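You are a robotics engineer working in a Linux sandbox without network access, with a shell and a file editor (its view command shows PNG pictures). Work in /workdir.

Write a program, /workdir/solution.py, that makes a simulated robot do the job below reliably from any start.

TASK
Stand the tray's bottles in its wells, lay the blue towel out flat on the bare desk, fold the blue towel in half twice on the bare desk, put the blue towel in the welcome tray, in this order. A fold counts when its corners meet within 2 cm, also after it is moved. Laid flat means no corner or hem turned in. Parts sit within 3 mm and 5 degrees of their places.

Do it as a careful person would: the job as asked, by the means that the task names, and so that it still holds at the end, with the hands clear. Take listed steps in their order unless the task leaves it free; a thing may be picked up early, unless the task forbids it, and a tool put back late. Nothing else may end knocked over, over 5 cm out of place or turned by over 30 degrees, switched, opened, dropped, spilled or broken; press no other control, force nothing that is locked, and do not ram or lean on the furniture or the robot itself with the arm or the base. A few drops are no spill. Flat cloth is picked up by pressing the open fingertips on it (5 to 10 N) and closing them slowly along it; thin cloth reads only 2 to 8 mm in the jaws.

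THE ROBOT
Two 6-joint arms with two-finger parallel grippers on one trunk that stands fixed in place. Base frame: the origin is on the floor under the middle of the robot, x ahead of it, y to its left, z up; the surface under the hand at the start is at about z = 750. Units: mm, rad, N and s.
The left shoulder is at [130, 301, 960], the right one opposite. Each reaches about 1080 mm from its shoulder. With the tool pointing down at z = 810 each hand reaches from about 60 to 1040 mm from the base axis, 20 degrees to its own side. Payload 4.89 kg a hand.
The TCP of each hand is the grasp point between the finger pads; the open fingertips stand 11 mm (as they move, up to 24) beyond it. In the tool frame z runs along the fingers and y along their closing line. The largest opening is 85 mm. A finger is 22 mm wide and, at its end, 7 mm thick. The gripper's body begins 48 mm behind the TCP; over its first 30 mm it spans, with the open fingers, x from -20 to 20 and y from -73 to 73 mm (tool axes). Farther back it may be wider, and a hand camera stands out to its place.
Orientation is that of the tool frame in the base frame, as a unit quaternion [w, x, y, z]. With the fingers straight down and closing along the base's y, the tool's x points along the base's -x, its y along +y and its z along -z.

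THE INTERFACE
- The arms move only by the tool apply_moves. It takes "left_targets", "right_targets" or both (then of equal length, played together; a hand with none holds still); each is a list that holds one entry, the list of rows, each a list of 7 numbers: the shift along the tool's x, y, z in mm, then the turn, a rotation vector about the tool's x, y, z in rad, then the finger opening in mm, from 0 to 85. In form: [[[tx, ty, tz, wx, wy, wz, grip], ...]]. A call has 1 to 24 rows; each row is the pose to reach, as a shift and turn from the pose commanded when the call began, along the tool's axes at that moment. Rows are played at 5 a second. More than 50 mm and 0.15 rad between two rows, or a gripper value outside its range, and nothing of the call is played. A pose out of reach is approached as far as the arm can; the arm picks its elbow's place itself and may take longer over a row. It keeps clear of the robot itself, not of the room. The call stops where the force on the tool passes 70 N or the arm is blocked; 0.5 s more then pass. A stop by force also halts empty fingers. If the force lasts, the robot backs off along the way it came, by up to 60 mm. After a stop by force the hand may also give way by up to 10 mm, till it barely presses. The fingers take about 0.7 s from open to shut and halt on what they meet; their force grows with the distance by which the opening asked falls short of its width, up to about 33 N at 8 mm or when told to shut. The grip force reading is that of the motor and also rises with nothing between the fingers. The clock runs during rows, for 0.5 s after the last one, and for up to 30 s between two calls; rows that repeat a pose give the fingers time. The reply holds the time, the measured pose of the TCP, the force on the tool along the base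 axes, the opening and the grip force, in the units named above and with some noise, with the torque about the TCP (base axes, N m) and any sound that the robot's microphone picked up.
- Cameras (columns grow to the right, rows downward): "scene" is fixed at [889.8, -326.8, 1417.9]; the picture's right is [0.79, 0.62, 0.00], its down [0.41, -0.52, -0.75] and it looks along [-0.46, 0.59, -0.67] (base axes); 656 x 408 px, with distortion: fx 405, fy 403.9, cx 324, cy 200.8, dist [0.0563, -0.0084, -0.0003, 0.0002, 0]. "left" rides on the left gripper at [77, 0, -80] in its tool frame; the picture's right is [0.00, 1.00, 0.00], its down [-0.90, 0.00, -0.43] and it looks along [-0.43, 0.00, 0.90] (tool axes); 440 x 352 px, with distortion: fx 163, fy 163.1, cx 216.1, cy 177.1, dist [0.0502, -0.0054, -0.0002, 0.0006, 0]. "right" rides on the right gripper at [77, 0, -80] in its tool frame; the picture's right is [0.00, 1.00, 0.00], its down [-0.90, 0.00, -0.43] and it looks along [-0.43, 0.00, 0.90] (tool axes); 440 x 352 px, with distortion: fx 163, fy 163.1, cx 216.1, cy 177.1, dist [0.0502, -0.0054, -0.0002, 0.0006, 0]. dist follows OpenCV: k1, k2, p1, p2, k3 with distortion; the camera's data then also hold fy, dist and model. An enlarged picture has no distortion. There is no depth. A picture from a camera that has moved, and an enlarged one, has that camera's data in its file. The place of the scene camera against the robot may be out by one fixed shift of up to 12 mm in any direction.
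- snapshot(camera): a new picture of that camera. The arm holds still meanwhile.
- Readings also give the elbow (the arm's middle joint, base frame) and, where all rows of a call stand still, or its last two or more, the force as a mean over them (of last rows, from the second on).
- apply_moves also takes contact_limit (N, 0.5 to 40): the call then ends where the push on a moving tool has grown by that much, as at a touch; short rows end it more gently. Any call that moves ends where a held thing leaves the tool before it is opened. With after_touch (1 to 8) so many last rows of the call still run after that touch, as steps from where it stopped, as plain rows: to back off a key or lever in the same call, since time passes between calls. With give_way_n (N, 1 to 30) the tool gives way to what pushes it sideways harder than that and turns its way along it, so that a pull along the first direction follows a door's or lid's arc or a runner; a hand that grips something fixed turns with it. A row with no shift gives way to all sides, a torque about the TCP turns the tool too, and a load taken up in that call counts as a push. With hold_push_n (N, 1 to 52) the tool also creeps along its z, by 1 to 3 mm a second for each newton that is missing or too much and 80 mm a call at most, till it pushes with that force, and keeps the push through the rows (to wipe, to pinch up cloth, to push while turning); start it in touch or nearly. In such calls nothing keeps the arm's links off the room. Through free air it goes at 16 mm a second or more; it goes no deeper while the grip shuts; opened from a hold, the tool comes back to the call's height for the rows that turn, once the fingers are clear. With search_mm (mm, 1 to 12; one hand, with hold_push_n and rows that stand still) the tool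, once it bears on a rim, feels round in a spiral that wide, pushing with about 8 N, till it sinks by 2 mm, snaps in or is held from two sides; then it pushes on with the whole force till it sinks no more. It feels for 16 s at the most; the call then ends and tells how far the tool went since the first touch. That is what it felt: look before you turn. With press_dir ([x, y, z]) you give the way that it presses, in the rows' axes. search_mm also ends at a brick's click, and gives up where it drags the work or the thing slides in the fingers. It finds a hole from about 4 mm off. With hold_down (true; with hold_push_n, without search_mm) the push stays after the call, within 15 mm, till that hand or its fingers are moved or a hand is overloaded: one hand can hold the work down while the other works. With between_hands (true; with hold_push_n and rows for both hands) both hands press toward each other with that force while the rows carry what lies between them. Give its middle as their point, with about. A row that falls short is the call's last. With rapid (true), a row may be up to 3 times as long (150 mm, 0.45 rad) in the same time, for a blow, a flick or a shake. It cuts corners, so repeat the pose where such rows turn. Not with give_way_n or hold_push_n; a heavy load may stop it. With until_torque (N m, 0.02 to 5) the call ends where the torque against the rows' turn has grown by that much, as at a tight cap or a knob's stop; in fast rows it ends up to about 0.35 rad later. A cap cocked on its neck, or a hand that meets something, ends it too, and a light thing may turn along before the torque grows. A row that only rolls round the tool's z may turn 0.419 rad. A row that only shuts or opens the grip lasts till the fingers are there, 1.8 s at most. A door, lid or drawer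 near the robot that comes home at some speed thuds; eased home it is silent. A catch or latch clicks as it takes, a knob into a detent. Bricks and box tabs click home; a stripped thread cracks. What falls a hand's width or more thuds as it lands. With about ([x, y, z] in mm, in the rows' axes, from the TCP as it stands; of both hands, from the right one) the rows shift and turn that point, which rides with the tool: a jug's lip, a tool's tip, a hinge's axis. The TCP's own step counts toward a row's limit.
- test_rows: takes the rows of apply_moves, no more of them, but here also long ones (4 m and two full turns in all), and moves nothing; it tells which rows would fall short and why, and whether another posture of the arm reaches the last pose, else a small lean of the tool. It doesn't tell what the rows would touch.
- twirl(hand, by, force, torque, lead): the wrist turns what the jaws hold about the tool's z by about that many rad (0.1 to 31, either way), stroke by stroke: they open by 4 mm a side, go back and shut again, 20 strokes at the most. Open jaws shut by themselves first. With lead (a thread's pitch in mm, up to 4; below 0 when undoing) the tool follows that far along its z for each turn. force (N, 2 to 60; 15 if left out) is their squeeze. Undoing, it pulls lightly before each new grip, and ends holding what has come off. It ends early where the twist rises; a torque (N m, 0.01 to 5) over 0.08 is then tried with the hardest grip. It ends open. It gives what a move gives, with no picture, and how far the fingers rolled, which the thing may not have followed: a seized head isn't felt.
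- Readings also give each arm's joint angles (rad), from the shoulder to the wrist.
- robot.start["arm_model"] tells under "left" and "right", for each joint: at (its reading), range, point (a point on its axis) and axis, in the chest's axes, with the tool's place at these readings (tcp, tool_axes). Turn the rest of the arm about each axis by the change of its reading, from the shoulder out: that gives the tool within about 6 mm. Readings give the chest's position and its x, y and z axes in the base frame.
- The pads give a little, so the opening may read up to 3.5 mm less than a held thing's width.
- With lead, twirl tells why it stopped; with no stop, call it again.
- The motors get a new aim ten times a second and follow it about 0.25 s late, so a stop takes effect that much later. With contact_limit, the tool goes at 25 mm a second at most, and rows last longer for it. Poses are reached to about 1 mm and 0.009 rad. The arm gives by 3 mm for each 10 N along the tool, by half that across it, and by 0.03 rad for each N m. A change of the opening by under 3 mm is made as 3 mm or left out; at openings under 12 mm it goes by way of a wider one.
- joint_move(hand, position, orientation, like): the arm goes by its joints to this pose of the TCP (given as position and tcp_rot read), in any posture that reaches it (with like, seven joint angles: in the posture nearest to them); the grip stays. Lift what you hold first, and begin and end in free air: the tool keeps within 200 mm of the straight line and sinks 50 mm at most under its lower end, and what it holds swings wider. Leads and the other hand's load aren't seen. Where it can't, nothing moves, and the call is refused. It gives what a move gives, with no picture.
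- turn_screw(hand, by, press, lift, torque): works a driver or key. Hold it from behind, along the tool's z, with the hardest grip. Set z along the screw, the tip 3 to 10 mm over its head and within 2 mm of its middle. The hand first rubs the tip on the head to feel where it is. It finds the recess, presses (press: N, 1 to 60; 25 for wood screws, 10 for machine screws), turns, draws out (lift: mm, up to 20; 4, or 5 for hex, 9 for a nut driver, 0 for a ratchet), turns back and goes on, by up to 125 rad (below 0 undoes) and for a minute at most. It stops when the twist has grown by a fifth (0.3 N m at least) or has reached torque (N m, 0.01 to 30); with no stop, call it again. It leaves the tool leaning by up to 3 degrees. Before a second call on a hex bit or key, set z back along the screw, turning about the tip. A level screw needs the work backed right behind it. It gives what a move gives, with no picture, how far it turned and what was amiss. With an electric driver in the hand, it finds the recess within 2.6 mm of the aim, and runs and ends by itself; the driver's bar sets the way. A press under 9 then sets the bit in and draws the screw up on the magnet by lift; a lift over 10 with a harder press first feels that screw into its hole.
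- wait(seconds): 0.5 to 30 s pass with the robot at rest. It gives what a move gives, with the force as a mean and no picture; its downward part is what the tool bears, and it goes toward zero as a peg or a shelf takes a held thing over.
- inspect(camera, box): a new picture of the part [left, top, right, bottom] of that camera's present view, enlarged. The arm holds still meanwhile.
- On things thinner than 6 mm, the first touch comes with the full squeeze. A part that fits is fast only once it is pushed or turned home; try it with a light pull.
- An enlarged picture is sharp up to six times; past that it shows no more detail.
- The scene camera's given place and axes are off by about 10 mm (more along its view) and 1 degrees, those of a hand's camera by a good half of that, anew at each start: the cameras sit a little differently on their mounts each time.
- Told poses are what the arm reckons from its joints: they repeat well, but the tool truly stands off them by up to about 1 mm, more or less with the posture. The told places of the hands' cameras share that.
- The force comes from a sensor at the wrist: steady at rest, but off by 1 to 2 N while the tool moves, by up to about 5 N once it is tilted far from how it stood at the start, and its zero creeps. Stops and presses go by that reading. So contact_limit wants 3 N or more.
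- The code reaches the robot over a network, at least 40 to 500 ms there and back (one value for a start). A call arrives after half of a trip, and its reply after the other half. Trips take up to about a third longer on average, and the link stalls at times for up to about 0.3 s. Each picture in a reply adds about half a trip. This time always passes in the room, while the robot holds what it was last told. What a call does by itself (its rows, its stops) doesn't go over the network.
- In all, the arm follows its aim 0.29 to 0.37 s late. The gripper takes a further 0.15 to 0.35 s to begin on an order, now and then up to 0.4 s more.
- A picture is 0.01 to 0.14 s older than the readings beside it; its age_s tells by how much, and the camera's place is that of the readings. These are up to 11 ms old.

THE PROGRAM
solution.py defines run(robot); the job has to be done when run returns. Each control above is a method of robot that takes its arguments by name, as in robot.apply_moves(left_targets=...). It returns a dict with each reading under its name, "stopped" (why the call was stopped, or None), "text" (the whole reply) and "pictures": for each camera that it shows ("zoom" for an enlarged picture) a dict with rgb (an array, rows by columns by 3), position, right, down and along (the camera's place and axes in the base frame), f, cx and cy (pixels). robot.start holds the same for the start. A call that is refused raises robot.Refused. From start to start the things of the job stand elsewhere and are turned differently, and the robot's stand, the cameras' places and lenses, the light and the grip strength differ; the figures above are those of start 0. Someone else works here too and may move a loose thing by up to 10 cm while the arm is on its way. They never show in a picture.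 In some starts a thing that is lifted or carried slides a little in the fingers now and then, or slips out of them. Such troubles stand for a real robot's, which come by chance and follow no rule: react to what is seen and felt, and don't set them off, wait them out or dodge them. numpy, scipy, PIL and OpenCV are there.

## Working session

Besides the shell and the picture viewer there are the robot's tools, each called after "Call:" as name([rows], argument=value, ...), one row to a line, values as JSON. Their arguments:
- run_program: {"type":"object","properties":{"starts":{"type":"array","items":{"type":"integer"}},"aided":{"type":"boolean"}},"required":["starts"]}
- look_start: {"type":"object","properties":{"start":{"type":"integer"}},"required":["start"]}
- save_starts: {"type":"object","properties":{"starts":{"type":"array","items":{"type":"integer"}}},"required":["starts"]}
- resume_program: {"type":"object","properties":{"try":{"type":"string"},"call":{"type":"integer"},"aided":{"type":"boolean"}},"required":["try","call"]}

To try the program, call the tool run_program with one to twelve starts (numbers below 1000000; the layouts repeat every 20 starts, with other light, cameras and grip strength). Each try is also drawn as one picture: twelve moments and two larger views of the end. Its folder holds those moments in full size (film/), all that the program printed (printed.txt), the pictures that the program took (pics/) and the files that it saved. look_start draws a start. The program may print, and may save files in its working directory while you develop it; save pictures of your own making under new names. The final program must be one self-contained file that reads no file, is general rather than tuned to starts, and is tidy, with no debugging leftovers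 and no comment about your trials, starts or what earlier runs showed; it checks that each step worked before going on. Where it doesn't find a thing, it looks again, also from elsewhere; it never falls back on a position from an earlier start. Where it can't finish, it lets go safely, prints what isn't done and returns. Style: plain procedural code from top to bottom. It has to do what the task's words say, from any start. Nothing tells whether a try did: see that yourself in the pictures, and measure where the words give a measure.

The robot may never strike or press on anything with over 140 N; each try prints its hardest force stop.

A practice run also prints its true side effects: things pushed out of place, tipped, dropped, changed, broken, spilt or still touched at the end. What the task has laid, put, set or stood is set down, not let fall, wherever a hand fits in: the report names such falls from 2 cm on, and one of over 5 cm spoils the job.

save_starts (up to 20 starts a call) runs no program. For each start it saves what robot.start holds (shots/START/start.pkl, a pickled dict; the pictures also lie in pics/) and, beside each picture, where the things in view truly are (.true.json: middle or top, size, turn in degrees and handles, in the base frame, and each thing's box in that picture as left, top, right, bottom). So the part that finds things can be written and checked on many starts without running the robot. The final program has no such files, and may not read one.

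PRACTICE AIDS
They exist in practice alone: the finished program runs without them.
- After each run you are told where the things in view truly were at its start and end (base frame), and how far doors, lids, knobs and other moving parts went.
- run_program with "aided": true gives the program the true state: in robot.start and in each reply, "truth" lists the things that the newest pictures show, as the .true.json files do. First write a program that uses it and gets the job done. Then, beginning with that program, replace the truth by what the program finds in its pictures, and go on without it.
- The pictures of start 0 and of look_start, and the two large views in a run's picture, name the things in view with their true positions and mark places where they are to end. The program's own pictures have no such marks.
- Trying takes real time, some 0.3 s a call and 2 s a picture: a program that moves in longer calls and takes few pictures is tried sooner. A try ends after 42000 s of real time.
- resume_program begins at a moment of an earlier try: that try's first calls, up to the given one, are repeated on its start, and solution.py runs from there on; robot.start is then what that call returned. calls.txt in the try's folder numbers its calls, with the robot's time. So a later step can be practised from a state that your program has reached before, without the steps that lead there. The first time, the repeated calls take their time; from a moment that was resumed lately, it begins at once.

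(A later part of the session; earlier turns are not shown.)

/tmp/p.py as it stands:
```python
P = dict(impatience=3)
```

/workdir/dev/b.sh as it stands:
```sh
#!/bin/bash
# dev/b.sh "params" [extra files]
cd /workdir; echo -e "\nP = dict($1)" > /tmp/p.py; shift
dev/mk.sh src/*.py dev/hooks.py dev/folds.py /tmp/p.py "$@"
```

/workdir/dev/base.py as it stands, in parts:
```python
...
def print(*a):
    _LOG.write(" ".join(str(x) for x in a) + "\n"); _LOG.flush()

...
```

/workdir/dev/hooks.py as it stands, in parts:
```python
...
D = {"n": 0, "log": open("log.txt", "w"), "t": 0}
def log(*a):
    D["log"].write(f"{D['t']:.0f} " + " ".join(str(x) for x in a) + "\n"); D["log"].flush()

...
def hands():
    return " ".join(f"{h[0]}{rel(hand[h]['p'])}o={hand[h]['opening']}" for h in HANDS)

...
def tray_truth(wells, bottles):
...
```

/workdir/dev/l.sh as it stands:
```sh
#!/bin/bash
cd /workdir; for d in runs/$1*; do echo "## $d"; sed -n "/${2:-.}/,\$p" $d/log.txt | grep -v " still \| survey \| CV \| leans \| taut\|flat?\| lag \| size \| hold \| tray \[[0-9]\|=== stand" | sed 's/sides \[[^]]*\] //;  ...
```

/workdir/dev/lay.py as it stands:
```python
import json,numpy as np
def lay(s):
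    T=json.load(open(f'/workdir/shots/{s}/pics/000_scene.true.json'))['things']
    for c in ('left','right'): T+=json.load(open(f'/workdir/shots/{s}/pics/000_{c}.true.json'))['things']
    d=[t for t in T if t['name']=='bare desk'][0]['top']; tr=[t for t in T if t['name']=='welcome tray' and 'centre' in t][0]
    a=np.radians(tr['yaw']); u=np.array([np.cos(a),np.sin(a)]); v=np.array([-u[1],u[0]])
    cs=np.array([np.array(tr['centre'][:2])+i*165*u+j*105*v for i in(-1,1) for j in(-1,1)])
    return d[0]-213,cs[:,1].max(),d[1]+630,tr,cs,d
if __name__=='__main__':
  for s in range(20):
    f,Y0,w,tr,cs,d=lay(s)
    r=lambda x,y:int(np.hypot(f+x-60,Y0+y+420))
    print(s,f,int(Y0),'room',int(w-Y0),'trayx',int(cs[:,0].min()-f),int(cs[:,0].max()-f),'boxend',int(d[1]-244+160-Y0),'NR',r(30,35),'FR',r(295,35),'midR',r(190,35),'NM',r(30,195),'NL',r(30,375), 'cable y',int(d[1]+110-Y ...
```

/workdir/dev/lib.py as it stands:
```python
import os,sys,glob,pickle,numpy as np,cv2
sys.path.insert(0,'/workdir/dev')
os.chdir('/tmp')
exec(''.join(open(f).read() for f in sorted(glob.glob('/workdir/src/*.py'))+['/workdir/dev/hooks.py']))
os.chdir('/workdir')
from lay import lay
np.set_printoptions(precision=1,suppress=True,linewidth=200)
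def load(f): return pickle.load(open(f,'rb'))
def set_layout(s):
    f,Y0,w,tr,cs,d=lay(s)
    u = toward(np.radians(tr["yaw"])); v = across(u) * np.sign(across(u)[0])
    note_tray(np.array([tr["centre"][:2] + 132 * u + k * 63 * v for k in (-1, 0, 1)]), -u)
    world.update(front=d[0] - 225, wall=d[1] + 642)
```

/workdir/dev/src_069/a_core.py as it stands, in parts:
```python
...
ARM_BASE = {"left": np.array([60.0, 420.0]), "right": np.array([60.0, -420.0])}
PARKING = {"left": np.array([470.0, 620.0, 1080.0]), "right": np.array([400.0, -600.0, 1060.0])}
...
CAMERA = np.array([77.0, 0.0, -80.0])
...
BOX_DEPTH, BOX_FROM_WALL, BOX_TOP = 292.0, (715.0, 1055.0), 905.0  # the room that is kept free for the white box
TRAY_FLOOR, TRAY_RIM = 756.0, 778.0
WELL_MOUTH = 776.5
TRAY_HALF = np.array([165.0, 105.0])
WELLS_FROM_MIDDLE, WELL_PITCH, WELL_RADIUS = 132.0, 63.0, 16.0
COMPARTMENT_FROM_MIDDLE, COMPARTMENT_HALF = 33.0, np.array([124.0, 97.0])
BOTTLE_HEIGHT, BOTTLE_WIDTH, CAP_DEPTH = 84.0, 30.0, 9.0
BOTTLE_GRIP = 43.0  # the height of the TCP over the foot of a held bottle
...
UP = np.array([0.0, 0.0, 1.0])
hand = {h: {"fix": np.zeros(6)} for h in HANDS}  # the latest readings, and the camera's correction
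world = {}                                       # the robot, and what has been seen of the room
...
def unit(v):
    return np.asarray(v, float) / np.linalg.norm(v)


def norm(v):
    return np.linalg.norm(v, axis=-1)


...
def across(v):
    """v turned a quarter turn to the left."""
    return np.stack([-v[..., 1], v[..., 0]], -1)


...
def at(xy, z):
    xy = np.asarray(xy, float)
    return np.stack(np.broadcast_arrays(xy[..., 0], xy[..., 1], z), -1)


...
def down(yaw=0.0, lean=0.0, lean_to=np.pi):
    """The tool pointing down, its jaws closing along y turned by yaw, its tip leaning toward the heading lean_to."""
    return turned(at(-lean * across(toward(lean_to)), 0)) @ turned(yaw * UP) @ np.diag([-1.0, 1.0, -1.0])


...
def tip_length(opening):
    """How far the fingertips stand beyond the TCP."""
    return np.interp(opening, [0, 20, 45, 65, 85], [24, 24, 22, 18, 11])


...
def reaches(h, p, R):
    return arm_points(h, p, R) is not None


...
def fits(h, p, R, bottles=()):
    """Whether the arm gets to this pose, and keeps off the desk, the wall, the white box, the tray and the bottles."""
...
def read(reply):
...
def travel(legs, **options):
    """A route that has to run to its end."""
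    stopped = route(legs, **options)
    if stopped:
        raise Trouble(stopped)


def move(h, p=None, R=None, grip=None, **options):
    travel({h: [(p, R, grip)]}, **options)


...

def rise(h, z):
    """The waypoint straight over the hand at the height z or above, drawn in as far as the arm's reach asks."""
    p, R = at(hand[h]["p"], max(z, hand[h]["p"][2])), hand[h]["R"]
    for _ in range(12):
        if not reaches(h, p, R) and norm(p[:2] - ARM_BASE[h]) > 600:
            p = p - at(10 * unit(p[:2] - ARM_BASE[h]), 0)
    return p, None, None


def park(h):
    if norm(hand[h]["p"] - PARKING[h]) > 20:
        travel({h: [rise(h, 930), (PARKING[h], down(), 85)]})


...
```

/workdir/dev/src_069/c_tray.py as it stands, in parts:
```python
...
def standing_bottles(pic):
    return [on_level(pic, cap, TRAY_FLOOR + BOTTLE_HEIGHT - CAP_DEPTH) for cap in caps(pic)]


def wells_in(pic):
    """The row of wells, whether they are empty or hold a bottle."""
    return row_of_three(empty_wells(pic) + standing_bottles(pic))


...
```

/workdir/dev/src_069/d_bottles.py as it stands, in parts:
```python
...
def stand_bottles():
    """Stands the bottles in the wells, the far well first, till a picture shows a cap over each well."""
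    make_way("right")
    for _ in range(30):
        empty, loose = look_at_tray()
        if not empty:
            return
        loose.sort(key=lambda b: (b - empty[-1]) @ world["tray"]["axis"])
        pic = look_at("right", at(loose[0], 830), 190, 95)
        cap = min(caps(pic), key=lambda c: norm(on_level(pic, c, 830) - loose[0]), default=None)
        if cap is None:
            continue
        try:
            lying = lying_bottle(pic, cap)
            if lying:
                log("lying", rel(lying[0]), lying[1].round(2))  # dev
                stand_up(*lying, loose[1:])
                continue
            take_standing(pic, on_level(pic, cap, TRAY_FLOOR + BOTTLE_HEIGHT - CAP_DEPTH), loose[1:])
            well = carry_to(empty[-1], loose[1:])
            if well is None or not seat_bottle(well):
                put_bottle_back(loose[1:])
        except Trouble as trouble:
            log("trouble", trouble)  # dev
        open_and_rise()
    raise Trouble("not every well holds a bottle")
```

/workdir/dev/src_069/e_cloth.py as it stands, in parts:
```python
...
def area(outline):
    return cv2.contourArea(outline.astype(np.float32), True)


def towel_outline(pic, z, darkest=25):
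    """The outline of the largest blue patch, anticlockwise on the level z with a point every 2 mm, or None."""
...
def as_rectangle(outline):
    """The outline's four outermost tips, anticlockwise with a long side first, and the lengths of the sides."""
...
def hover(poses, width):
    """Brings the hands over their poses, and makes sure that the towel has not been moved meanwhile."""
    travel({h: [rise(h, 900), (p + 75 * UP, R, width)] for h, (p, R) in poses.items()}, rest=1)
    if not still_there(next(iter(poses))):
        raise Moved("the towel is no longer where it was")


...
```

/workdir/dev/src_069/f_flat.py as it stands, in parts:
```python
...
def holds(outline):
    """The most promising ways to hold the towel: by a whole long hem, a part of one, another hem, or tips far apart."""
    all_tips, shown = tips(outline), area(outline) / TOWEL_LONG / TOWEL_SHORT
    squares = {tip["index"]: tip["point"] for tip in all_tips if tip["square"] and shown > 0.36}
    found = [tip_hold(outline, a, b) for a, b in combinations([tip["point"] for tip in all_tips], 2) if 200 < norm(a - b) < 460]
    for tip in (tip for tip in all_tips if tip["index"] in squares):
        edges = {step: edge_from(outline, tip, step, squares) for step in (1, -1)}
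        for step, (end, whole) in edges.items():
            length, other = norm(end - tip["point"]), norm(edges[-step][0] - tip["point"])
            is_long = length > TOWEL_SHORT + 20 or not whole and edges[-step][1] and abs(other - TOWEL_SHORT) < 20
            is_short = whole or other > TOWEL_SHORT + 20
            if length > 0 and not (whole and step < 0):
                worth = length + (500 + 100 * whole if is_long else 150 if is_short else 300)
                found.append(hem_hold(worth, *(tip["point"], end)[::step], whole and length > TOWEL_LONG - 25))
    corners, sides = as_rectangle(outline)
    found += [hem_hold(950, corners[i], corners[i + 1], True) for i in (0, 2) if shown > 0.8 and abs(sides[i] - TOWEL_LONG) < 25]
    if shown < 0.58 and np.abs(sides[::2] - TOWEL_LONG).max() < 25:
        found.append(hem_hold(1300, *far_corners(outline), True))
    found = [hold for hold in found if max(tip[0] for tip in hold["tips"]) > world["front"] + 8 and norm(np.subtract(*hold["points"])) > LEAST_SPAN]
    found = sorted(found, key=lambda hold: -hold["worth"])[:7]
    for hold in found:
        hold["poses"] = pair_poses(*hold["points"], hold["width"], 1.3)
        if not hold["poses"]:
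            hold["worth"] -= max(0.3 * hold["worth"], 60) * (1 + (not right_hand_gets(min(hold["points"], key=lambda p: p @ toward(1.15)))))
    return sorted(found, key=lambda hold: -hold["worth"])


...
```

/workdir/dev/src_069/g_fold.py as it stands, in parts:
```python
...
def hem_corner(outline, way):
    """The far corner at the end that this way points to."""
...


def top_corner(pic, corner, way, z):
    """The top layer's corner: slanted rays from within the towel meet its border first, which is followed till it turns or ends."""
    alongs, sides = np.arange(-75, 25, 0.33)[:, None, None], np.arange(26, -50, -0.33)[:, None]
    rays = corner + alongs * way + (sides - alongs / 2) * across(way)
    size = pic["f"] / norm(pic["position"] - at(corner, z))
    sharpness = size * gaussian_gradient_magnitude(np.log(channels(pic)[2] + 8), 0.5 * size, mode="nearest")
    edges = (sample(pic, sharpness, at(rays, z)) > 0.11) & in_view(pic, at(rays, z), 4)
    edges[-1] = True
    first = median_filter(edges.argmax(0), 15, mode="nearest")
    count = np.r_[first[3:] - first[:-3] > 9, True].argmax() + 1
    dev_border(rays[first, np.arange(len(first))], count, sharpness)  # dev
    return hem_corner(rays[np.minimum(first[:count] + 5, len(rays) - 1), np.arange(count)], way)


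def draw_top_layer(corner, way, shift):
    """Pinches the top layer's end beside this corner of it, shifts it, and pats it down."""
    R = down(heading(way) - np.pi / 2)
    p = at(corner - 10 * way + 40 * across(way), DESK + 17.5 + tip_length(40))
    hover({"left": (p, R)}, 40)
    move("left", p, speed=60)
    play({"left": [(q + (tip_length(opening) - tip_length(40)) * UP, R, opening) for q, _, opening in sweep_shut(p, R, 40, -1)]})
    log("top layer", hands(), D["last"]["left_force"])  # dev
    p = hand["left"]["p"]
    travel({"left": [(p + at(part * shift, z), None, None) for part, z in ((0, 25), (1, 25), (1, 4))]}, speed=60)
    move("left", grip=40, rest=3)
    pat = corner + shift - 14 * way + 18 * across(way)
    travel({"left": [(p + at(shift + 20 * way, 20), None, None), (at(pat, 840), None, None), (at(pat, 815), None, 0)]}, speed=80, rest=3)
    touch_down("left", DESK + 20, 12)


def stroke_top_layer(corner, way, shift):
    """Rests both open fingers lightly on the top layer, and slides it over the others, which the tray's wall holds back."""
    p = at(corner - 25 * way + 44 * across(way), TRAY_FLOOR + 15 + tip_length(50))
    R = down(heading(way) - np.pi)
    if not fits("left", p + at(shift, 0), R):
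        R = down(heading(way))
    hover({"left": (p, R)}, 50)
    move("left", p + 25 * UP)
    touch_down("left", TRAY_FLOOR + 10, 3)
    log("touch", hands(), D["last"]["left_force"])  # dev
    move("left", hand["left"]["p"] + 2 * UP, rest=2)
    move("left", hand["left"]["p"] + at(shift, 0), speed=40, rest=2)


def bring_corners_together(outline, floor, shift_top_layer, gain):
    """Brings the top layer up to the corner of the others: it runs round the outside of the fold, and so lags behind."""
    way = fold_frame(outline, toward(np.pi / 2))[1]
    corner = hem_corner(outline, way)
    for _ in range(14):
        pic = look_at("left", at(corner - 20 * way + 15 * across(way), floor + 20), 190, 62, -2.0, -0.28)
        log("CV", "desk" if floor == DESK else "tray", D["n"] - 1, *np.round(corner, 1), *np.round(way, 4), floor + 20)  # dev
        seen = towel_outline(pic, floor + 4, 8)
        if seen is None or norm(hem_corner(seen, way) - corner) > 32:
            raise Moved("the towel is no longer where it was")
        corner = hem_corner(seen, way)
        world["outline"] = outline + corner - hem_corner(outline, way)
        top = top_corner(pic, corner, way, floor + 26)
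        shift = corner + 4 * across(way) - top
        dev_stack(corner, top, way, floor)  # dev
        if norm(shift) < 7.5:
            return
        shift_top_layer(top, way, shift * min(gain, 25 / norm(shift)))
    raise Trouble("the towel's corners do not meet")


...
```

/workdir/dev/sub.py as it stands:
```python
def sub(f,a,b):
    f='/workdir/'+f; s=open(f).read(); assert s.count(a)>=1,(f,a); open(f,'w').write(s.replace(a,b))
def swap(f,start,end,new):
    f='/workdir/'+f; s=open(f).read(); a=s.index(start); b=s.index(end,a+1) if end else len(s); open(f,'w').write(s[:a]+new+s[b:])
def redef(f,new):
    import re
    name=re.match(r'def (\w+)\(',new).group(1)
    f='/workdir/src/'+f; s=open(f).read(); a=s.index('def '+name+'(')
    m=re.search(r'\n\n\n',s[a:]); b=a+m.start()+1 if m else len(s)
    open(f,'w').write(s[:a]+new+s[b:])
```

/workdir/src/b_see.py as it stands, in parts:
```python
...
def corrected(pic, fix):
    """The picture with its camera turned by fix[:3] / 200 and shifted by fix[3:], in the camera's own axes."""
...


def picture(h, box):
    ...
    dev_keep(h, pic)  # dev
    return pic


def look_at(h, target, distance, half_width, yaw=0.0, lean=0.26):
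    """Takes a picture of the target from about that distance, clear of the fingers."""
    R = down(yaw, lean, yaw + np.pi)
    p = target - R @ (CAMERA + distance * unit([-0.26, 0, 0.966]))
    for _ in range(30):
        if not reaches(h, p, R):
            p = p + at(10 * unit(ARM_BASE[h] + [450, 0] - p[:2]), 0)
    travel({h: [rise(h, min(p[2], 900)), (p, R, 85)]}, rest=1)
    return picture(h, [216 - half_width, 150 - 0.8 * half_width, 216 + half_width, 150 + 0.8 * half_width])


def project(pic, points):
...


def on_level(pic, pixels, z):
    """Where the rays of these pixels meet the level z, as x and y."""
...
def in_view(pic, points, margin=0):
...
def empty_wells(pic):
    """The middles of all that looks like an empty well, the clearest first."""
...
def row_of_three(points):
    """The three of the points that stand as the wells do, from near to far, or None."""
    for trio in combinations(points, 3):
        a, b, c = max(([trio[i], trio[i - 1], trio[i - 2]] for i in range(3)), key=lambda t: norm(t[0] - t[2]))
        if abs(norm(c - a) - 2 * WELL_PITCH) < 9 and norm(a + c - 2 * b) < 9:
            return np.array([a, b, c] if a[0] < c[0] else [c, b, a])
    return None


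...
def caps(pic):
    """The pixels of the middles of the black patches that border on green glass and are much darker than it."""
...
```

```bash
cd /workdir && cat > /tmp/e.py <<'E'
exec(open('/workdir/dev/sub.py').read())
redef('a_core.py','''def rise(h, z):
    """The waypoint straight over the hand."""
    return above(h, hand[h]["p"], hand[h]["R"], z), None, None
''')
sub('src/a_core.py','def rise(h, z):','''def above(h, p, R, z):
    """The point over this pose at the height z or higher, drawn in as far as the arm's reach asks."""
    p = at(p, max(z, p[2]))
    for _ in range(12):
        if not reaches(h, p, R) and norm(p[:2] - ARM_BASE[h]) > 600:
            p = p - at(10 * unit(p[:2] - ARM_BASE[h]), 0)
    return p


def rise(h, z):''')
sub('src/a_core.py','rise(h, 930), (PARKING','rise(h, CLEAR), (PARKING')
sub('src/a_core.py','TRAY_FLOOR, TRAY_RIM =','CLEAR = 945.0  # a height at which a hand passes over everything on the desk\nTRAY_FLOOR, TRAY_RIM =')
redef('b_see.py','''def look_at(h, target, distance, half_width, yaw=0.0, lean=0.26):
    """Takes a picture of the target from about that distance, clear of the fingers."""
    p, R = view_pose(target, distance, yaw, lean)
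    for _ in range(30):
        if not reaches(h, p, R):
            p = p + at(10 * unit(ARM_BASE[h] + [450, 0] - p[:2]), 0)
    travel({h: [rise(h, min(p[2], 900)), (p, R, 85)]}, rest=1)
    return picture(h, [216 - half_width, 150 - 0.8 * half_width, 216 + half_width, 150 + 0.8 * half_width])
''')
sub('src/b_see.py','def look_at(','''def view_pose(target, distance, yaw, lean):
    R = down(yaw, lean, yaw + np.pi)
    return target - R @ (CAMERA + distance * unit([-0.26, 0, 0.966])), R


def look_at(''')
sub('src/b_see.py','2 * WELL_PITCH) < 9','2 * WELL_PITCH) < 18')
sub('src/f_flat.py','found = sorted(found, key=lambda hold: -hold["worth"])[:7]','found = sorted((hold for hold in found if hold["worth"] > -50), key=lambda hold: -hold["worth"])[:7]')
sub('src/g_fold.py','''    for _ in range(14):
        pic = look_at("left", at(corner - 20 * way + 15 * across(way), floor + 20), 190, 62, -2.0, -0.28)
''','''    for attempt in range(14):
        pic = look_at_hems(at(corner - 20 * way + 15 * across(way), floor + 20))
''')
sub('src/g_fold.py','if norm(shift) < 7.5:','if norm(shift) < np.interp(attempt, [4, 10], [7.5, 16]):')
sub('src/g_fold.py','def top_corner(','''def look_at_hems(target):
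    """A slanted close-up of the folded towel's corner."""
    views = [(yaw, lean) for lean in (-0.28, -0.2, -0.12, 0) for yaw in (-2.0, -1.8, -1.6)]
    return look_at("left", target, 190, 62, *next((view for view in views if fits("left", *view_pose(target, 190, *view))), views[-1]))


def top_corner(''')
sub('src/d_bottles.py','''        cap = min(caps(pic), key=lambda c: norm(on_level(pic, c, 830) - loose[0]), default=None)
''','''        free = [cap for cap in caps(pic) if norm(world["tray"]["wells"] - on_level(pic, cap, CAP_LEVEL)).min() > 10]
        cap = min(free, key=lambda c: norm(on_level(pic, c, CAP_LEVEL) - loose[0]), default=None)
''')
sub('src/d_bottles.py','at(loose[0], 830)','at(loose[0], CAP_LEVEL)')
sub('src/d_bottles.py','TRAY_FLOOR + BOTTLE_HEIGHT - CAP_DEPTH','CAP_LEVEL')
sub('src/c_tray.py','TRAY_FLOOR + BOTTLE_HEIGHT - CAP_DEPTH','CAP_LEVEL')
sub('src/a_core.py','BOTTLE_HEIGHT, BOTTLE_WIDTH, CAP_DEPTH = 84.0, 30.0, 9.0','BOTTLE_HEIGHT, BOTTLE_WIDTH, CAP_LEVEL = 84.0, 30.0, 831.0')
E
python3 /tmp/e.py; grep -n "CAP_DEPTH" src/*.py dev/hooks.py; cat > /tmp/t.py <<'E'
exec(open('/workdir/dev/lib.py').read())
import sys
for run in sorted(glob.glob('runs/069*')):
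    fs=sorted(glob.glob(run+'/*.pkl'))[:11]
    wells=wells_in(load(fs[0])[0]); views=[]
    for f in fs[1:]:
        pic=load(f)[0]; row=row_of_three(empty_wells(pic))
        if row is not None: views.append(('left' if f[-5]=='l' else 'right',pic,project(pic,at(row,WELL_MOUTH))))
    def misfit(v):
        fixes = {"left": v[:6], "right": v[6:12]}
        gaps = [2 * (on_level(corrected(pic, fixes[h]), pixels, WELL_MOUTH + v[12]).ravel() - v[13:]) for h, pic, pixels in views]
        return np.concatenate(gaps + [v[:12] / 4, 2 * v[12:13]])
    fit = least_squares(misfit, np.r_[np.zeros(13), wells.ravel()], loss="soft_l1")
    D['truth']=load(fs[0])[1]
    w=fit.x[13:].reshape(3,2)
    print(run,len(views),fit.x[:13],np.abs(fit.fun[:-13]).max().round(1),norm(w[0]-w[2]).round(1),tray_truth(w,[])[:22])
E
python3 /tmp/t.py
```

```text
runs/069_start101 10 [ 1.3  1.7  1.6  2.3  1.2 -0.  -0.9 -0.8 -1.5 -0.2  3.7  3.6 -0.4] 1.9 127.5 wellerr [-0.9  0.4] | 
runs/069_start102 10 [-1.8  1.  -1.   0.1  3.5 -0.8  0.3 -0.5  0.4  1.5  0.1 12.   0. ] 2.3 129.3 wellerr [1.1 0.8] | z7
runs/069_start103 10 [-0.4  2.8  2.9 -0.2  3.9 -0.2 -1.1  2.4  0.2  0.6 -3.1  3.1 -0.2] 1.7 128.5 wellerr [ 1.6 -0.8] | 
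runs/069_start109 10 [-1.4  0.2 -0.8 -2.2  2.7  5.6  1.2 -0.7  1.8 -0.6  1.3 -8.8 -0.3] 1.0 127.3 wellerr [0.6 0.7] | z7
runs/069_start113 10 [ 3.5 -1.7  0.8 -1.2 -2.2 -6.8  1.8 -0.6 -1.1  5.  -2.8  0.4 -0.1] 1.7 126.6 wellerr [1.4 0.9] | z7
runs/069_start115 10 [ 2.2  0.3  1.3 -2.2 -1.9  4.4 -0.8  0.1 -0.8 -3.6  1.8 -1.1 -0.2] 1.8 127.8 wellerr [1.6 0.7] | z7
runs/069_start118 10 [-0.8  0.1  0.7 -2.4  0.5 -8.3 -1.1 -0.6 -0.7 -5.9 -3.1  3.5 -0.5] 1.2 127.2 wellerr [-0.1  0.1] | 
runs/069_start119 10 [ 1.3 -0.6 -0.6 -1.7  4.5 -4.7  0.7  0.1  0.1  2.   0.4  3.4 -0.2] 2.1 127.2 wellerr [0.6 0. ] | z7
```

```bash
cd /workdir && cat > /tmp/t.py <<'E'
exec(open('/workdir/dev/lib.py').read())
sp=[]
for run in sorted(glob.glob('runs/0[0-9]*')):
    fs=sorted(glob.glob(run+'/*_r.pkl'))
    if not fs: continue
    try: tr=load(fs[-1])[1]
    except Exception: continue
    B=np.array([t['centre'][:2] for t in tr or [] if t['name']=='mouthwash bottle'])
    if len(B)==3:
        d=norm(B[:,None]-B).max()
        if abs(d-127)<6: sp.append(d)
print(np.round(sp),np.mean(sp))
for run in sorted(glob.glob('runs/069*')+glob.glob('runs/061*')+glob.glob('runs/035*')):
    fs=sorted(glob.glob(run+'/*.pkl'))[:11]
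    wells=wells_in(load(fs[0])[0]); views=[]
    for f in fs[1:]:
        pic=load(f)[0]; row=row_of_three(empty_wells(pic))
        if row is not None: views.append(('left' if f[-5]=='l' else 'right',pic,project(pic,at(row,WELL_MOUTH))))
    flat=None
    for f in sorted(glob.glob(run+'/*_l.pkl')):
        pic,tr,hd,w=load(f)
        t=[t for t in tr if 'own_corners' in t]
        if t and t[0]['lies_open']>0.97 and pic['position'][2]>1100 and in_view(pic,np.array(t[0]['own_corners'])).all(): flat=(pic,np.array(t[0]['own_corners']),hd['left']['fix'])
    for k in (0,3):
        def misfit(v):
            fixes = {"left": v[:6], "right": v[6:12]}
            gaps = [2 * (on_level(corrected(pic, fixes[h]), pixels, WELL_MOUTH + v[12]).ravel() - v[13:]) for h, pic, pixels in views]
            return np.concatenate(gaps + [v[:12] / 4, 2 * v[12:13],[k*(norm(v[13:15]-v[17:19])-127)]])
        fit = least_squares(misfit, np.r_[np.zeros(13), wells.ravel()], loss="soft_l1")
        D['truth']=load(fs[0])[1]
        w=fit.x[13:].reshape(3,2); ex=''
        if flat:
            pic=corrected(corrected(flat[0],-flat[2]),fit.x[:6])
            c=as_rectangle(towel_outline(pic,754))[0]; T=on_level(pic,project(pic,flat[1]),754)
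            T=np.array([T[norm(T-p).argmin()] for p in c])
            ex=f"scale {np.sqrt(abs(area(c)/area(T))):.4f} shift {(c-T).mean(0)}"
        print(run[5:],k,fit.x[[5,11,12]],np.abs(fit.fun[:-14]).max().round(1),norm(w[0]-w[2]).round(1),tray_truth(w,[])[:20],ex)
E
python3 /tmp/t.py
```

```text
[129. 130. 128. 127. 128. 128. 128. 128. 128. 128. 128. 126. 127. 128. 128. 128. 126. 128. 128. 128. 127. 128. 128. 128. 128. 127. 127. 128. 128. 129. 128. 128. 127. 127.] 127.97362857352033
035_start0 0 [-0.3  3.7 -0.1] 1.5 128.0 wellerr [1.6 0.6] |  
035_start0 3 [ 1.4  5.5 -0.1] 1.5 127.1 wellerr [1.5 0.6] |  
035_start1 0 [-3.2  6.6 -0.3] 1.6 127.8 wellerr [-1.   0.1]  
035_start1 3 [-1.6  8.1 -0.3] 1.6 127.0 wellerr [-1.   0.1]  
035_start11 0 [-2.3  7.3 -0.2] 1.8 128.3 wellerr [ 0.4 -0.6]  scale 1.0030 shift [-2.2  0.9]
035_start11 3 [ 0.1  9.7 -0.2] 1.8 127.1 wellerr [ 0.5 -0.6]  scale 0.9972 shift [-1.9  0.9]
035_start17 0 [-4.9 -7.9 -0.1] 1.3 126.2 wellerr [ 0.5 -0.9]  scale 0.9944 shift [ 0.6 -1.3]
035_start17 3 [-6.4 -9.3 -0.1] 1.2 127.0 wellerr [ 0.5 -0.8]  scale 0.9980 shift [ 0.3 -1.3]
035_start18 0 [-4.8 -1.3 -0. ] 1.3 125.3 wellerr [ 0.1 -0.2]  scale 0.9970 shift [1.  0.1]
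035_start18 3 [-8.3 -4.7 -0. ] 1.2 126.9 wellerr [ 0.1 -0.2]  scale 1.0055 shift [0.8 0.1]
035_start6 0 [-15.1  -5.4  -0.6] 1.4 125.6 wellerr [-0.  -0.9]  scale 0.9912 shift [ 0.5 -1.3]
035_start6 3 [-17.9  -8.1  -0.6] 1.3 126.9 wellerr [ 0.  -0.9]  scale 0.9978 shift [ 0.4 -1.1]
061_start0 0 [-0.6  4.2 -0. ] 1.2 128.0 wellerr [1.5 0.7] |  
061_start0 3 [ 1.3  6.  -0. ] 1.2 127.1 wellerr [1.5 0.7] |  
061_start1 0 [-2.9  7.  -0.3] 1.3 127.5 wellerr [-1.   0.1]  
061_start1 3 [-1.9  8.  -0.3] 1.3 127.0 wellerr [-1.   0.1]  
061_start10 0 [-5.9 -4.2 -0.5] 1.5 127.8 wellerr [-0.  -0.5]  scale 1.0069 shift [ 0.7 -1.5]
061_start10 3 [-4.7 -2.9 -0.4] 1.5 127.1 wellerr [-0.  -0.4]  scale 1.0041 shift [ 0.7 -1.9]
061_start17 0 [-4.6 -7.6 -0. ] 1.8 126.1 wellerr [ 0.5 -0.7]  scale 0.9968 shift [-0.7 -0.4]
061_start17 3 [-6.5 -9.3 -0.1] 1.9 126.9 wellerr [ 0.5 -0.6]  scale 1.0012 shift [-0.9 -0.3]
069_start101 0 [-0.   3.6 -0.4] 1.9 127.5 wellerr [-0.9  0.4]  scale 1.0015 shift [-0.6 -0.7]
069_start101 3 [ 0.8  4.5 -0.4] 1.8 127.0 wellerr [-0.9  0.4]  scale 0.9994 shift [-0.6 -0.6]
069_start102 0 [-0.8 12.   0. ] 2.3 129.3 wellerr [1.1 0.8] |  
069_start102 3 [ 3.4 16.2  0. ] 2.2 127.1 wellerr [1.1 0.7] |  
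069_start103 0 [-0.2  3.1 -0.2] 1.7 128.5 wellerr [ 1.6 -0.8]  scale 1.0125 shift [ 0.6 -0.1]
069_start103 3 [ 0.9  4.7 -0.1] 1.8 127.7 wellerr [ 1.6 -0.8]  scale 1.0096 shift [ 0.7 -0.5]
069_start109 0 [ 5.6 -8.8 -0.3] 1.0 127.3 wellerr [0.6 0.7] |  scale 1.0001 shift [-0.3  0.3]
069_start109 3 [ 6.1 -8.4 -0.3] 1.0 127.0 wellerr [0.6 0.7] |  scale 0.9992 shift [-0.3  0.3]
069_start113 0 [-6.8  0.4 -0.1] 1.7 126.6 wellerr [1.4 0.9] |  scale 0.9986 shift [-0.5  1.4]
069_start113 3 [-7.6 -0.3 -0.1] 1.7 127.0 wellerr [1.3 0.9] |  scale 1.0004 shift [-0.5  1.3]
069_start115 0 [ 4.4 -1.1 -0.2] 1.8 127.8 wellerr [1.6 0.7] |  scale 1.0067 shift [0.1 2. ]
069_start115 3 [ 6.   0.4 -0.2] 1.8 127.1 wellerr [1.6 0.7] |  scale 1.0011 shift [0.3 2.6]
069_start118 0 [-8.3  3.5 -0.5] 1.2 127.2 wellerr [-0.1  0.1]  scale 1.0019 shift [-0.8 -0.3]
069_start118 3 [-8.   3.8 -0.5] 1.2 127.0 wellerr [-0.1  0.1]  scale 1.0011 shift [-0.8 -0.3]
069_start119 0 [-4.7  3.4 -0.2] 2.1 127.2 wellerr [0.6 0. ] |  scale 0.9992 shift [0.2 0. ]
069_start119 3 [-4.2  3.8 -0.2] 2.1 127.0 wellerr [0.6 0. ] |  scale 0.9978 shift [0.2 0.1]
```

```bash
cd /workdir && cat > /tmp/e.py <<'E'
exec(open('/workdir/dev/sub.py').read())
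sub('src/a_core.py','132.0, 63.0, 16.0','132.0, 63.5, 16.0')
sub('src/c_tray.py','''            return np.concatenate(gaps + [v[:12] / 4, 2 * v[12:13]])''','''            return np.r_[np.concatenate(gaps), v[:12] / 4, 2 * v[12], 3 * (norm(v[13:15] - v[17:]) - 2 * WELL_PITCH)]''')
sub('src/c_tray.py','fit.fun[:-13]','fit.fun[:-14]')
sub('src/e_cloth.py','''    travel({h: [rise(h, 900), (p + 75 * UP, R, width)] for h, (p, R) in poses.items()}, rest=1)''',
'''    z = CLEAR if "right" in poses else 900
    travel({h: [rise(h, z), (above(h, p, R, z), R, width), (p + 75 * UP, R, width)] for h, (p, R) in poses.items()}, rest=1)''')
sub('src/g_fold.py','''    move("left", hand["left"]["p"] + 2 * UP, rest=2)
    move("left", hand["left"]["p"] + at(shift, 0), speed=40, rest=2)
''','''    move("left", hand["left"]["p"] + P.get("up", 2) * UP, rest=2)
    log("pressed", hands(), D["last"]["left_force"])  # dev
    move("left", hand["left"]["p"] + at(shift, 0), speed=40, rest=2)
    log("stroked", hands(), D["last"]["left_force"])  # dev
''')
E
python3 /tmp/e.py; dev/b.sh "pkl='069_start113/362_l.pkl', step=9, up=0.3"; sed -n 358,364p runs/069_start113/calls.txt
```

```text
built
358 698.3 s apply_moves
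359 699.7 s apply_moves
360 701.7 s apply_moves
361 703.9 s apply_moves
362 704.2 s inspect
363 706.3 s apply_moves
364 706.5 s inspect
```

Call:
resume_program(try="069_start113", call=362, aided=true)

```text
start 113: the program ran to its end; ended at 743 s after 23 calls; force stops 0; side effects: none; picture: runs/070_start113/film.png
truly, at the start (base frame, mm): welcome tray middle [517.0, 40.0, 764.0], turned -90.0 degrees; mouthwash bottle middle [496.0, 145.0, 798.0], turned -90.0 degrees; mouthwash bottle middle [542.0, 73.0, 798.0], turned -90.0 degrees; mouthwash bottle middle [502.0, 1.0, 798.0], turned -90.0 degrees; blue towel middle [605.0, 416.0, 771.0], its own corners [[613.0, 463.0, 753.0], [676.0, 350.0, 754.0], [613.0, 300.0, 755.0], [508.0, 508.0, 753.0]], 30% lying open; bare desk top [615.0, 244.0, 750.0], turned -90.0 degrees; welcome tray top [517.0, 73.0, 756.0], turned -90.0 degrees; white box middle [812.0, 0.0, 825.0], turned -93.0 degrees
truly, at the end (base frame, mm): welcome tray middle [509.0, 37.0, 764.0], turned -92.0 degrees; mouthwash bottle middle [439.0, -92.0, 798.0], turned -101.0 degrees; mouthwash bottle middle [504.0, -95.0, 798.0], turned -80.0 degrees; mouthwash bottle middle [567.0, -97.0, 798.0], turned -102.0 degrees; blue towel middle [512.0, 89.0, 768.0], its own corners [[579.0, 178.0, 759.0], [577.0, 185.0, 780.0], [582.0, 190.0, 770.0], [583.0, 191.0, 763.0]], 26% lying open; bare desk top [615.0, 244.0, 750.0], turned -90.0 degrees; welcome tray top [510.0, 70.0, 756.0], turned -92.0 degrees; white box middle [812.0, 0.0, 825.0], turned -93.0 degrees
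Done.
```

```bash
cd /workdir && dev/l.sh 070 . 150
```

```text
## runs/070_start113
704 === even_out_in_tray 0
709 TRAY call 2 len 205 widths [152, 152, 155] area 0.260 along [-3, -11, 6, 8] across [-3, 2, 4, -2] XY 18 3D 24 z [9, 14, 21, 30]
709 in tray [[-85.0, -72.0], [119.0, -66.0], [113.0, 80.0], [-83.0, 70.0]]
713 STACK [-15, 3] true [[-4, 4], [3, -1], [-14, -3], [-15, 3]] z [3, 8, 15, 24] XY 18 3D 24
720 touch l[147,-66,793]o=50.1 [0.1, 0.5, 3.4]
721 pressed l[147,-66,793]o=50.1 [0.4, 0.7, 3.5]
723 stroked l[146,-47,793]o=50.1 [0.9, -3.1, 3.3]
725 STACK [-10, 1] true [[-8, 3], [5, -1], [-4, -3], [-11, 2]] z [3, 8, 14, 24] XY 16 3D 23
732 touch l[147,-56,794]o=50.1 [-0.1, 0.3, 3.3]
733 pressed l[147,-56,794]o=50.1 [0.2, 0.6, 3.1]
734 stroked l[144,-44,794]o=50.1 [0.5, -2.5, 3.1]
737 STACK [0, 4] true [[-7, 2], [6, -2], [5, -1], [0, 4]] z [3, 7, 14, 24] XY 14 3D 22
742 TRAY call 22 len 204 widths [149, 150, 153] area 0.255 along [8, -5, -4, 1] across [-1, 3, 2, -3] XY 14 3D 22 z [9, 13, 20, 30]
742 in tray [[113.0, 81.0], [-78.0, 67.0], [-77.0, -71.0], [124.0, -66.0]]
```

```bash
cd /workdir && cat > /tmp/e.py <<'E'
exec(open('/workdir/dev/sub.py').read())
sub('src/g_fold.py','P.get("up", 2) * UP','(2 - deeper) * UP')
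sub('src/g_fold.py','def stroke_top_layer(corner, way, shift):','def stroke_top_layer(corner, way, shift, deeper):')
sub('src/g_fold.py','def draw_top_layer(corner, way, shift):','def draw_top_layer(corner, way, shift, deeper):')
sub('src/g_fold.py','DESK + 17.5 + tip_length(40)','DESK + 17.5 - deeper + tip_length(40)')
sub('src/g_fold.py','''    corner = hem_corner(outline, way)
    for attempt''','''    corner, gap, deeper = hem_corner(outline, way), np.inf, 0.0
    for attempt''')
sub('src/g_fold.py','''        shift_top_layer(top, way, shift * min(gain, 25 / norm(shift)))''','''        if norm(shift) > gap - 3:
            deeper = min(deeper + 0.8, 1.6)
        gap = norm(shift)
        shift_top_layer(top, way, shift * min(gain, 25 / gap), deeper)''')
sub('src/g_fold.py','''    log("touch", hands(), D["last"]["left_force"])  # dev
''','')
sub('src/g_fold.py','''    log("pressed", hands(), D["last"]["left_force"])  # dev
''','')
E
python3 /tmp/e.py; dev/b.sh "impatience=3"
```

```text
built
```

Call:
run_program(starts=[121,122,124,125,127,128], aided=true)

```text
start 121: the program ran to its end; ended at 497 s after 239 calls; force stops 0; side effects: none; picture: runs/071_start121/film.png
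truly, at the start (base frame, mm): welcome tray middle [497.0, 210.0, 764.0], turned -94.0 degrees; mouthwash bottle middle [485.0, 316.0, 798.0], turned -94.0 degrees; mouthwash bottle middle [525.0, 241.0, 798.0], turned -94.0 degrees; mouthwash bottle middle [479.0, 172.0, 798.0], turned -94.0 degrees; blue towel middle [519.0, 466.0, 772.0], its own corners [[527.0, 509.0, 753.0], [595.0, 401.0, 753.0], [514.0, 347.0, 790.0], [412.0, 546.0, 753.0]], 30% lying open; bare desk top [565.0, 294.0, 750.0], turned -90.0 degrees; welcome tray top [500.0, 243.0, 756.0], turned -94.0 degrees; white box middle [763.0, 50.0, 825.0], turned -93.0 degrees
truly, at the end (base frame, mm): welcome tray middle [497.0, 210.0, 764.0], turned -94.0 degrees; mouthwash bottle middle [422.0, 83.0, 798.0], turned -101.0 degrees; mouthwash bottle middle [487.0, 79.0, 798.0], turned -87.0 degrees; mouthwash bottle middle [551.0, 74.0, 798.0], turned -101.0 degrees; blue towel middle [499.0, 259.0, 768.0], its own corners [[563.0, 351.0, 759.0], [567.0, 351.0, 782.0], [568.0, 356.0, 775.0], [572.0, 361.0, 765.0]], 26% lying open; bare desk top [565.0, 294.0, 750.0], turned -90.0 degrees; welcome tray top [500.0, 243.0, 756.0], turned -94.0 degrees; white box middle [763.0, 50.0, 825.0], turned -93.0 degrees
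Done.

start 122: the program ran to its end; ended at 528 s after 244 calls; force stops 0; side effects: none; picture: runs/071_start122/film.png
truly, at the start (base frame, mm): welcome tray middle [623.0, 103.0, 764.0], turned -93.0 degrees; mouthwash bottle middle [609.0, 209.0, 798.0], turned -93.0 degrees; mouthwash bottle middle [650.0, 135.0, 798.0], turned -93.0 degrees; mouthwash bottle middle [606.0, 65.0, 798.0], turned -93.0 degrees; blue towel middle [659.0, 470.0, 771.0], its own corners [[663.0, 518.0, 753.0], [739.0, 413.0, 753.0], [665.0, 345.0, 756.0], [552.0, 554.0, 753.0]], 30% lying open; bare desk top [715.0, 294.0, 750.0], turned -90.0 degrees; welcome tray top [625.0, 136.0, 756.0], turned -93.0 degrees; white box middle [912.0, 50.0, 825.0], turned -93.0 degrees
truly, at the end (base frame, mm): welcome tray middle [623.0, 103.0, 764.0], turned -93.0 degrees; mouthwash bottle middle [553.0, -25.0, 798.0], turned -98.0 degrees; mouthwash bottle middle [616.0, -28.0, 798.0], turned -98.0 degrees; mouthwash bottle middle [680.0, -32.0, 798.0], turned -97.0 degrees; blue towel middle [625.0, 148.0, 768.0], its own corners [[695.0, 239.0, 759.0], [696.0, 238.0, 782.0], [693.0, 245.0, 773.0], [702.0, 244.0, 765.0]], 26% lying open; bare desk top [715.0, 294.0, 750.0], turned -90.0 degrees; welcome tray top [625.0, 136.0, 756.0], turned -93.0 degrees; white box middle [912.0, 50.0, 825.0], turned -93.0 degrees
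Done.

start 124: the program ran to its end; ended at 514 s after 230 calls; force stops 0; side effects: none; picture: runs/071_start124/film.png
truly, at the start (base frame, mm): welcome tray middle [575.0, 53.0, 764.0], turned -89.0 degrees; mouthwash bottle middle [552.0, 158.0, 798.0], turned -89.0 degrees; mouthwash bottle middle [599.0, 87.0, 798.0], turned -89.0 degrees; mouthwash bottle middle [561.0, 14.0, 798.0], turned -89.0 degrees; blue towel middle [635.0, 427.0, 771.0], its own corners [[638.0, 474.0, 753.0], [706.0, 362.0, 753.0], [641.0, 311.0, 754.0], [526.0, 510.0, 753.0]], 28% lying open; bare desk top [665.0, 244.0, 750.0], turned -90.0 degrees; welcome tray top [574.0, 86.0, 756.0], turned -89.0 degrees
truly, at the end (base frame, mm): welcome tray middle [575.0, 53.0, 764.0], turned -89.0 degrees; mouthwash bottle middle [514.0, -80.0, 798.0], turned -88.0 degrees; mouthwash bottle middle [578.0, -78.0, 798.0], turned -88.0 degrees; mouthwash bottle middle [642.0, -76.0, 798.0], turned -97.0 degrees; blue towel middle [577.0, 98.0, 768.0], its own corners [[644.0, 188.0, 759.0], [642.0, 194.0, 781.0], [641.0, 200.0, 772.0], [647.0, 200.0, 764.0]], 27% lying open; bare desk top [665.0, 244.0, 750.0], turned -90.0 degrees; welcome tray top [574.0, 86.0, 756.0], turned -89.0 degrees; white box middle [862.0, 0.0, 825.0], turned -93.0 degrees
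Done.

start 125: the program ran to its end; ended at 526 s after 242 calls; force stops 0; side effects: none; picture: runs/071_start125/film.png
truly, at the start (base frame, mm): welcome tray middle [583.0, 102.0, 764.0], turned -92.0 degrees; mouthwash bottle middle [566.0, 208.0, 798.0], turned -92.0 degrees; mouthwash bottle middle [609.0, 134.0, 798.0], turned -92.0 degrees; mouthwash bottle middle [567.0, 64.0, 798.0], turned -92.0 degrees; blue towel middle [609.0, 477.0, 771.0], its own corners [[613.0, 524.0, 753.0], [680.0, 412.0, 753.0], [613.0, 358.0, 755.0], [502.0, 563.0, 753.0]], 29% lying open; bare desk top [665.0, 294.0, 750.0], turned -90.0 degrees; welcome tray top [584.0, 135.0, 756.0], turned -92.0 degrees; white box middle [863.0, 50.0, 825.0], turned -93.0 degrees
truly, at the end (base frame, mm): welcome tray middle [583.0, 102.0, 764.0], turned -92.0 degrees; mouthwash bottle middle [515.0, -28.0, 798.0], turned -95.0 degrees; mouthwash bottle middle [579.0, -30.0, 798.0], turned -95.0 degrees; mouthwash bottle middle [643.0, -31.0, 798.0], turned -102.0 degrees; blue towel middle [587.0, 139.0, 769.0], its own corners [[658.0, 227.0, 759.0], [661.0, 226.0, 780.0], [662.0, 235.0, 772.0], [665.0, 234.0, 763.0]], 26% lying open; bare desk top [665.0, 294.0, 750.0], turned -90.0 degrees; welcome tray top [584.0, 135.0, 756.0], turned -92.0 degrees; white box middle [863.0, 50.0, 825.0], turned -93.0 degrees
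Done.

start 127: the program ran to its end; ended at 918 s after 407 calls; force stops 0; side effects: none; picture: runs/071_start127/film.png
truly, at the start (base frame, mm): welcome tray middle [584.0, 155.0, 764.0], turned -91.0 degrees; mouthwash bottle middle [565.0, 260.0, 798.0], turned -91.0 degrees; mouthwash bottle middle [609.0, 187.0, 798.0], turned -91.0 degrees; mouthwash bottle middle [568.0, 116.0, 798.0], turned -91.0 degrees; blue towel middle [653.0, 527.0, 771.0], its own corners [[661.0, 571.0, 753.0], [729.0, 460.0, 753.0], [662.0, 410.0, 755.0], [546.0, 605.0, 753.0]], 30% lying open; bare desk top [665.0, 344.0, 750.0], turned -90.0 degrees; welcome tray top [584.0, 188.0, 756.0], turned -91.0 degrees; white box middle [863.0, 100.0, 825.0], turned -93.0 degrees
truly, at the end (base frame, mm): welcome tray middle [583.0, 155.0, 764.0], turned -91.0 degrees; mouthwash bottle middle [518.0, 24.0, 798.0], turned -92.0 degrees; mouthwash bottle middle [582.0, 23.0, 798.0], turned -100.0 degrees; mouthwash bottle middle [646.0, 22.0, 798.0], turned -66.0 degrees; blue towel middle [579.0, 204.0, 769.0], its own corners [[641.0, 296.0, 777.0], [640.0, 294.0, 759.0], [648.0, 304.0, 765.0], [651.0, 303.0, 771.0]], 26% lying open; bare desk top [665.0, 344.0, 750.0], turned -90.0 degrees; welcome tray top [584.0, 188.0, 756.0], turned -91.0 degrees; white box middle [863.0, 100.0, 825.0], turned -93.0 degrees
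Done.

start 128: the program ran to its end; ended at 627 s after 281 calls; force stops 0; side effects: none; picture: runs/071_start128/film.png
truly, at the start (base frame, mm): welcome tray middle [587.0, 2.0, 764.0], turned -92.0 degrees; mouthwash bottle middle [570.0, 108.0, 798.0], turned -92.0 degrees; mouthwash bottle middle [613.0, 35.0, 798.0], turned -92.0 degrees; mouthwash bottle middle [571.0, -36.0, 798.0], turned -92.0 degrees; blue towel middle [620.0, 375.0, 772.0], its own corners [[626.0, 423.0, 753.0], [694.0, 312.0, 753.0], [633.0, 253.0, 771.0], [517.0, 467.0, 753.0]], 30% lying open; bare desk top [665.0, 194.0, 750.0], turned -90.0 degrees; welcome tray top [588.0, 35.0, 756.0], turned -92.0 degrees; white box middle [862.0, -50.0, 825.0], turned -93.0 degrees
truly, at the end (base frame, mm): welcome tray middle [587.0, 3.0, 764.0], turned -92.0 degrees; mouthwash bottle middle [519.0, -127.0, 798.0], turned -101.0 degrees; mouthwash bottle middle [583.0, -129.0, 798.0], turned -96.0 degrees; mouthwash bottle middle [646.0, -131.0, 798.0], turned -124.0 degrees; blue towel middle [588.0, 46.0, 768.0], its own corners [[657.0, 141.0, 759.0], [656.0, 135.0, 781.0], [654.0, 140.0, 771.0], [660.0, 148.0, 764.0]], 27% lying open; bare desk top [665.0, 194.0, 750.0], turned -90.0 degrees; welcome tray top [588.0, 36.0, 756.0], turned -92.0 degrees; white box middle [862.0, -50.0, 825.0], turned -93.0 degrees
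Done.
```

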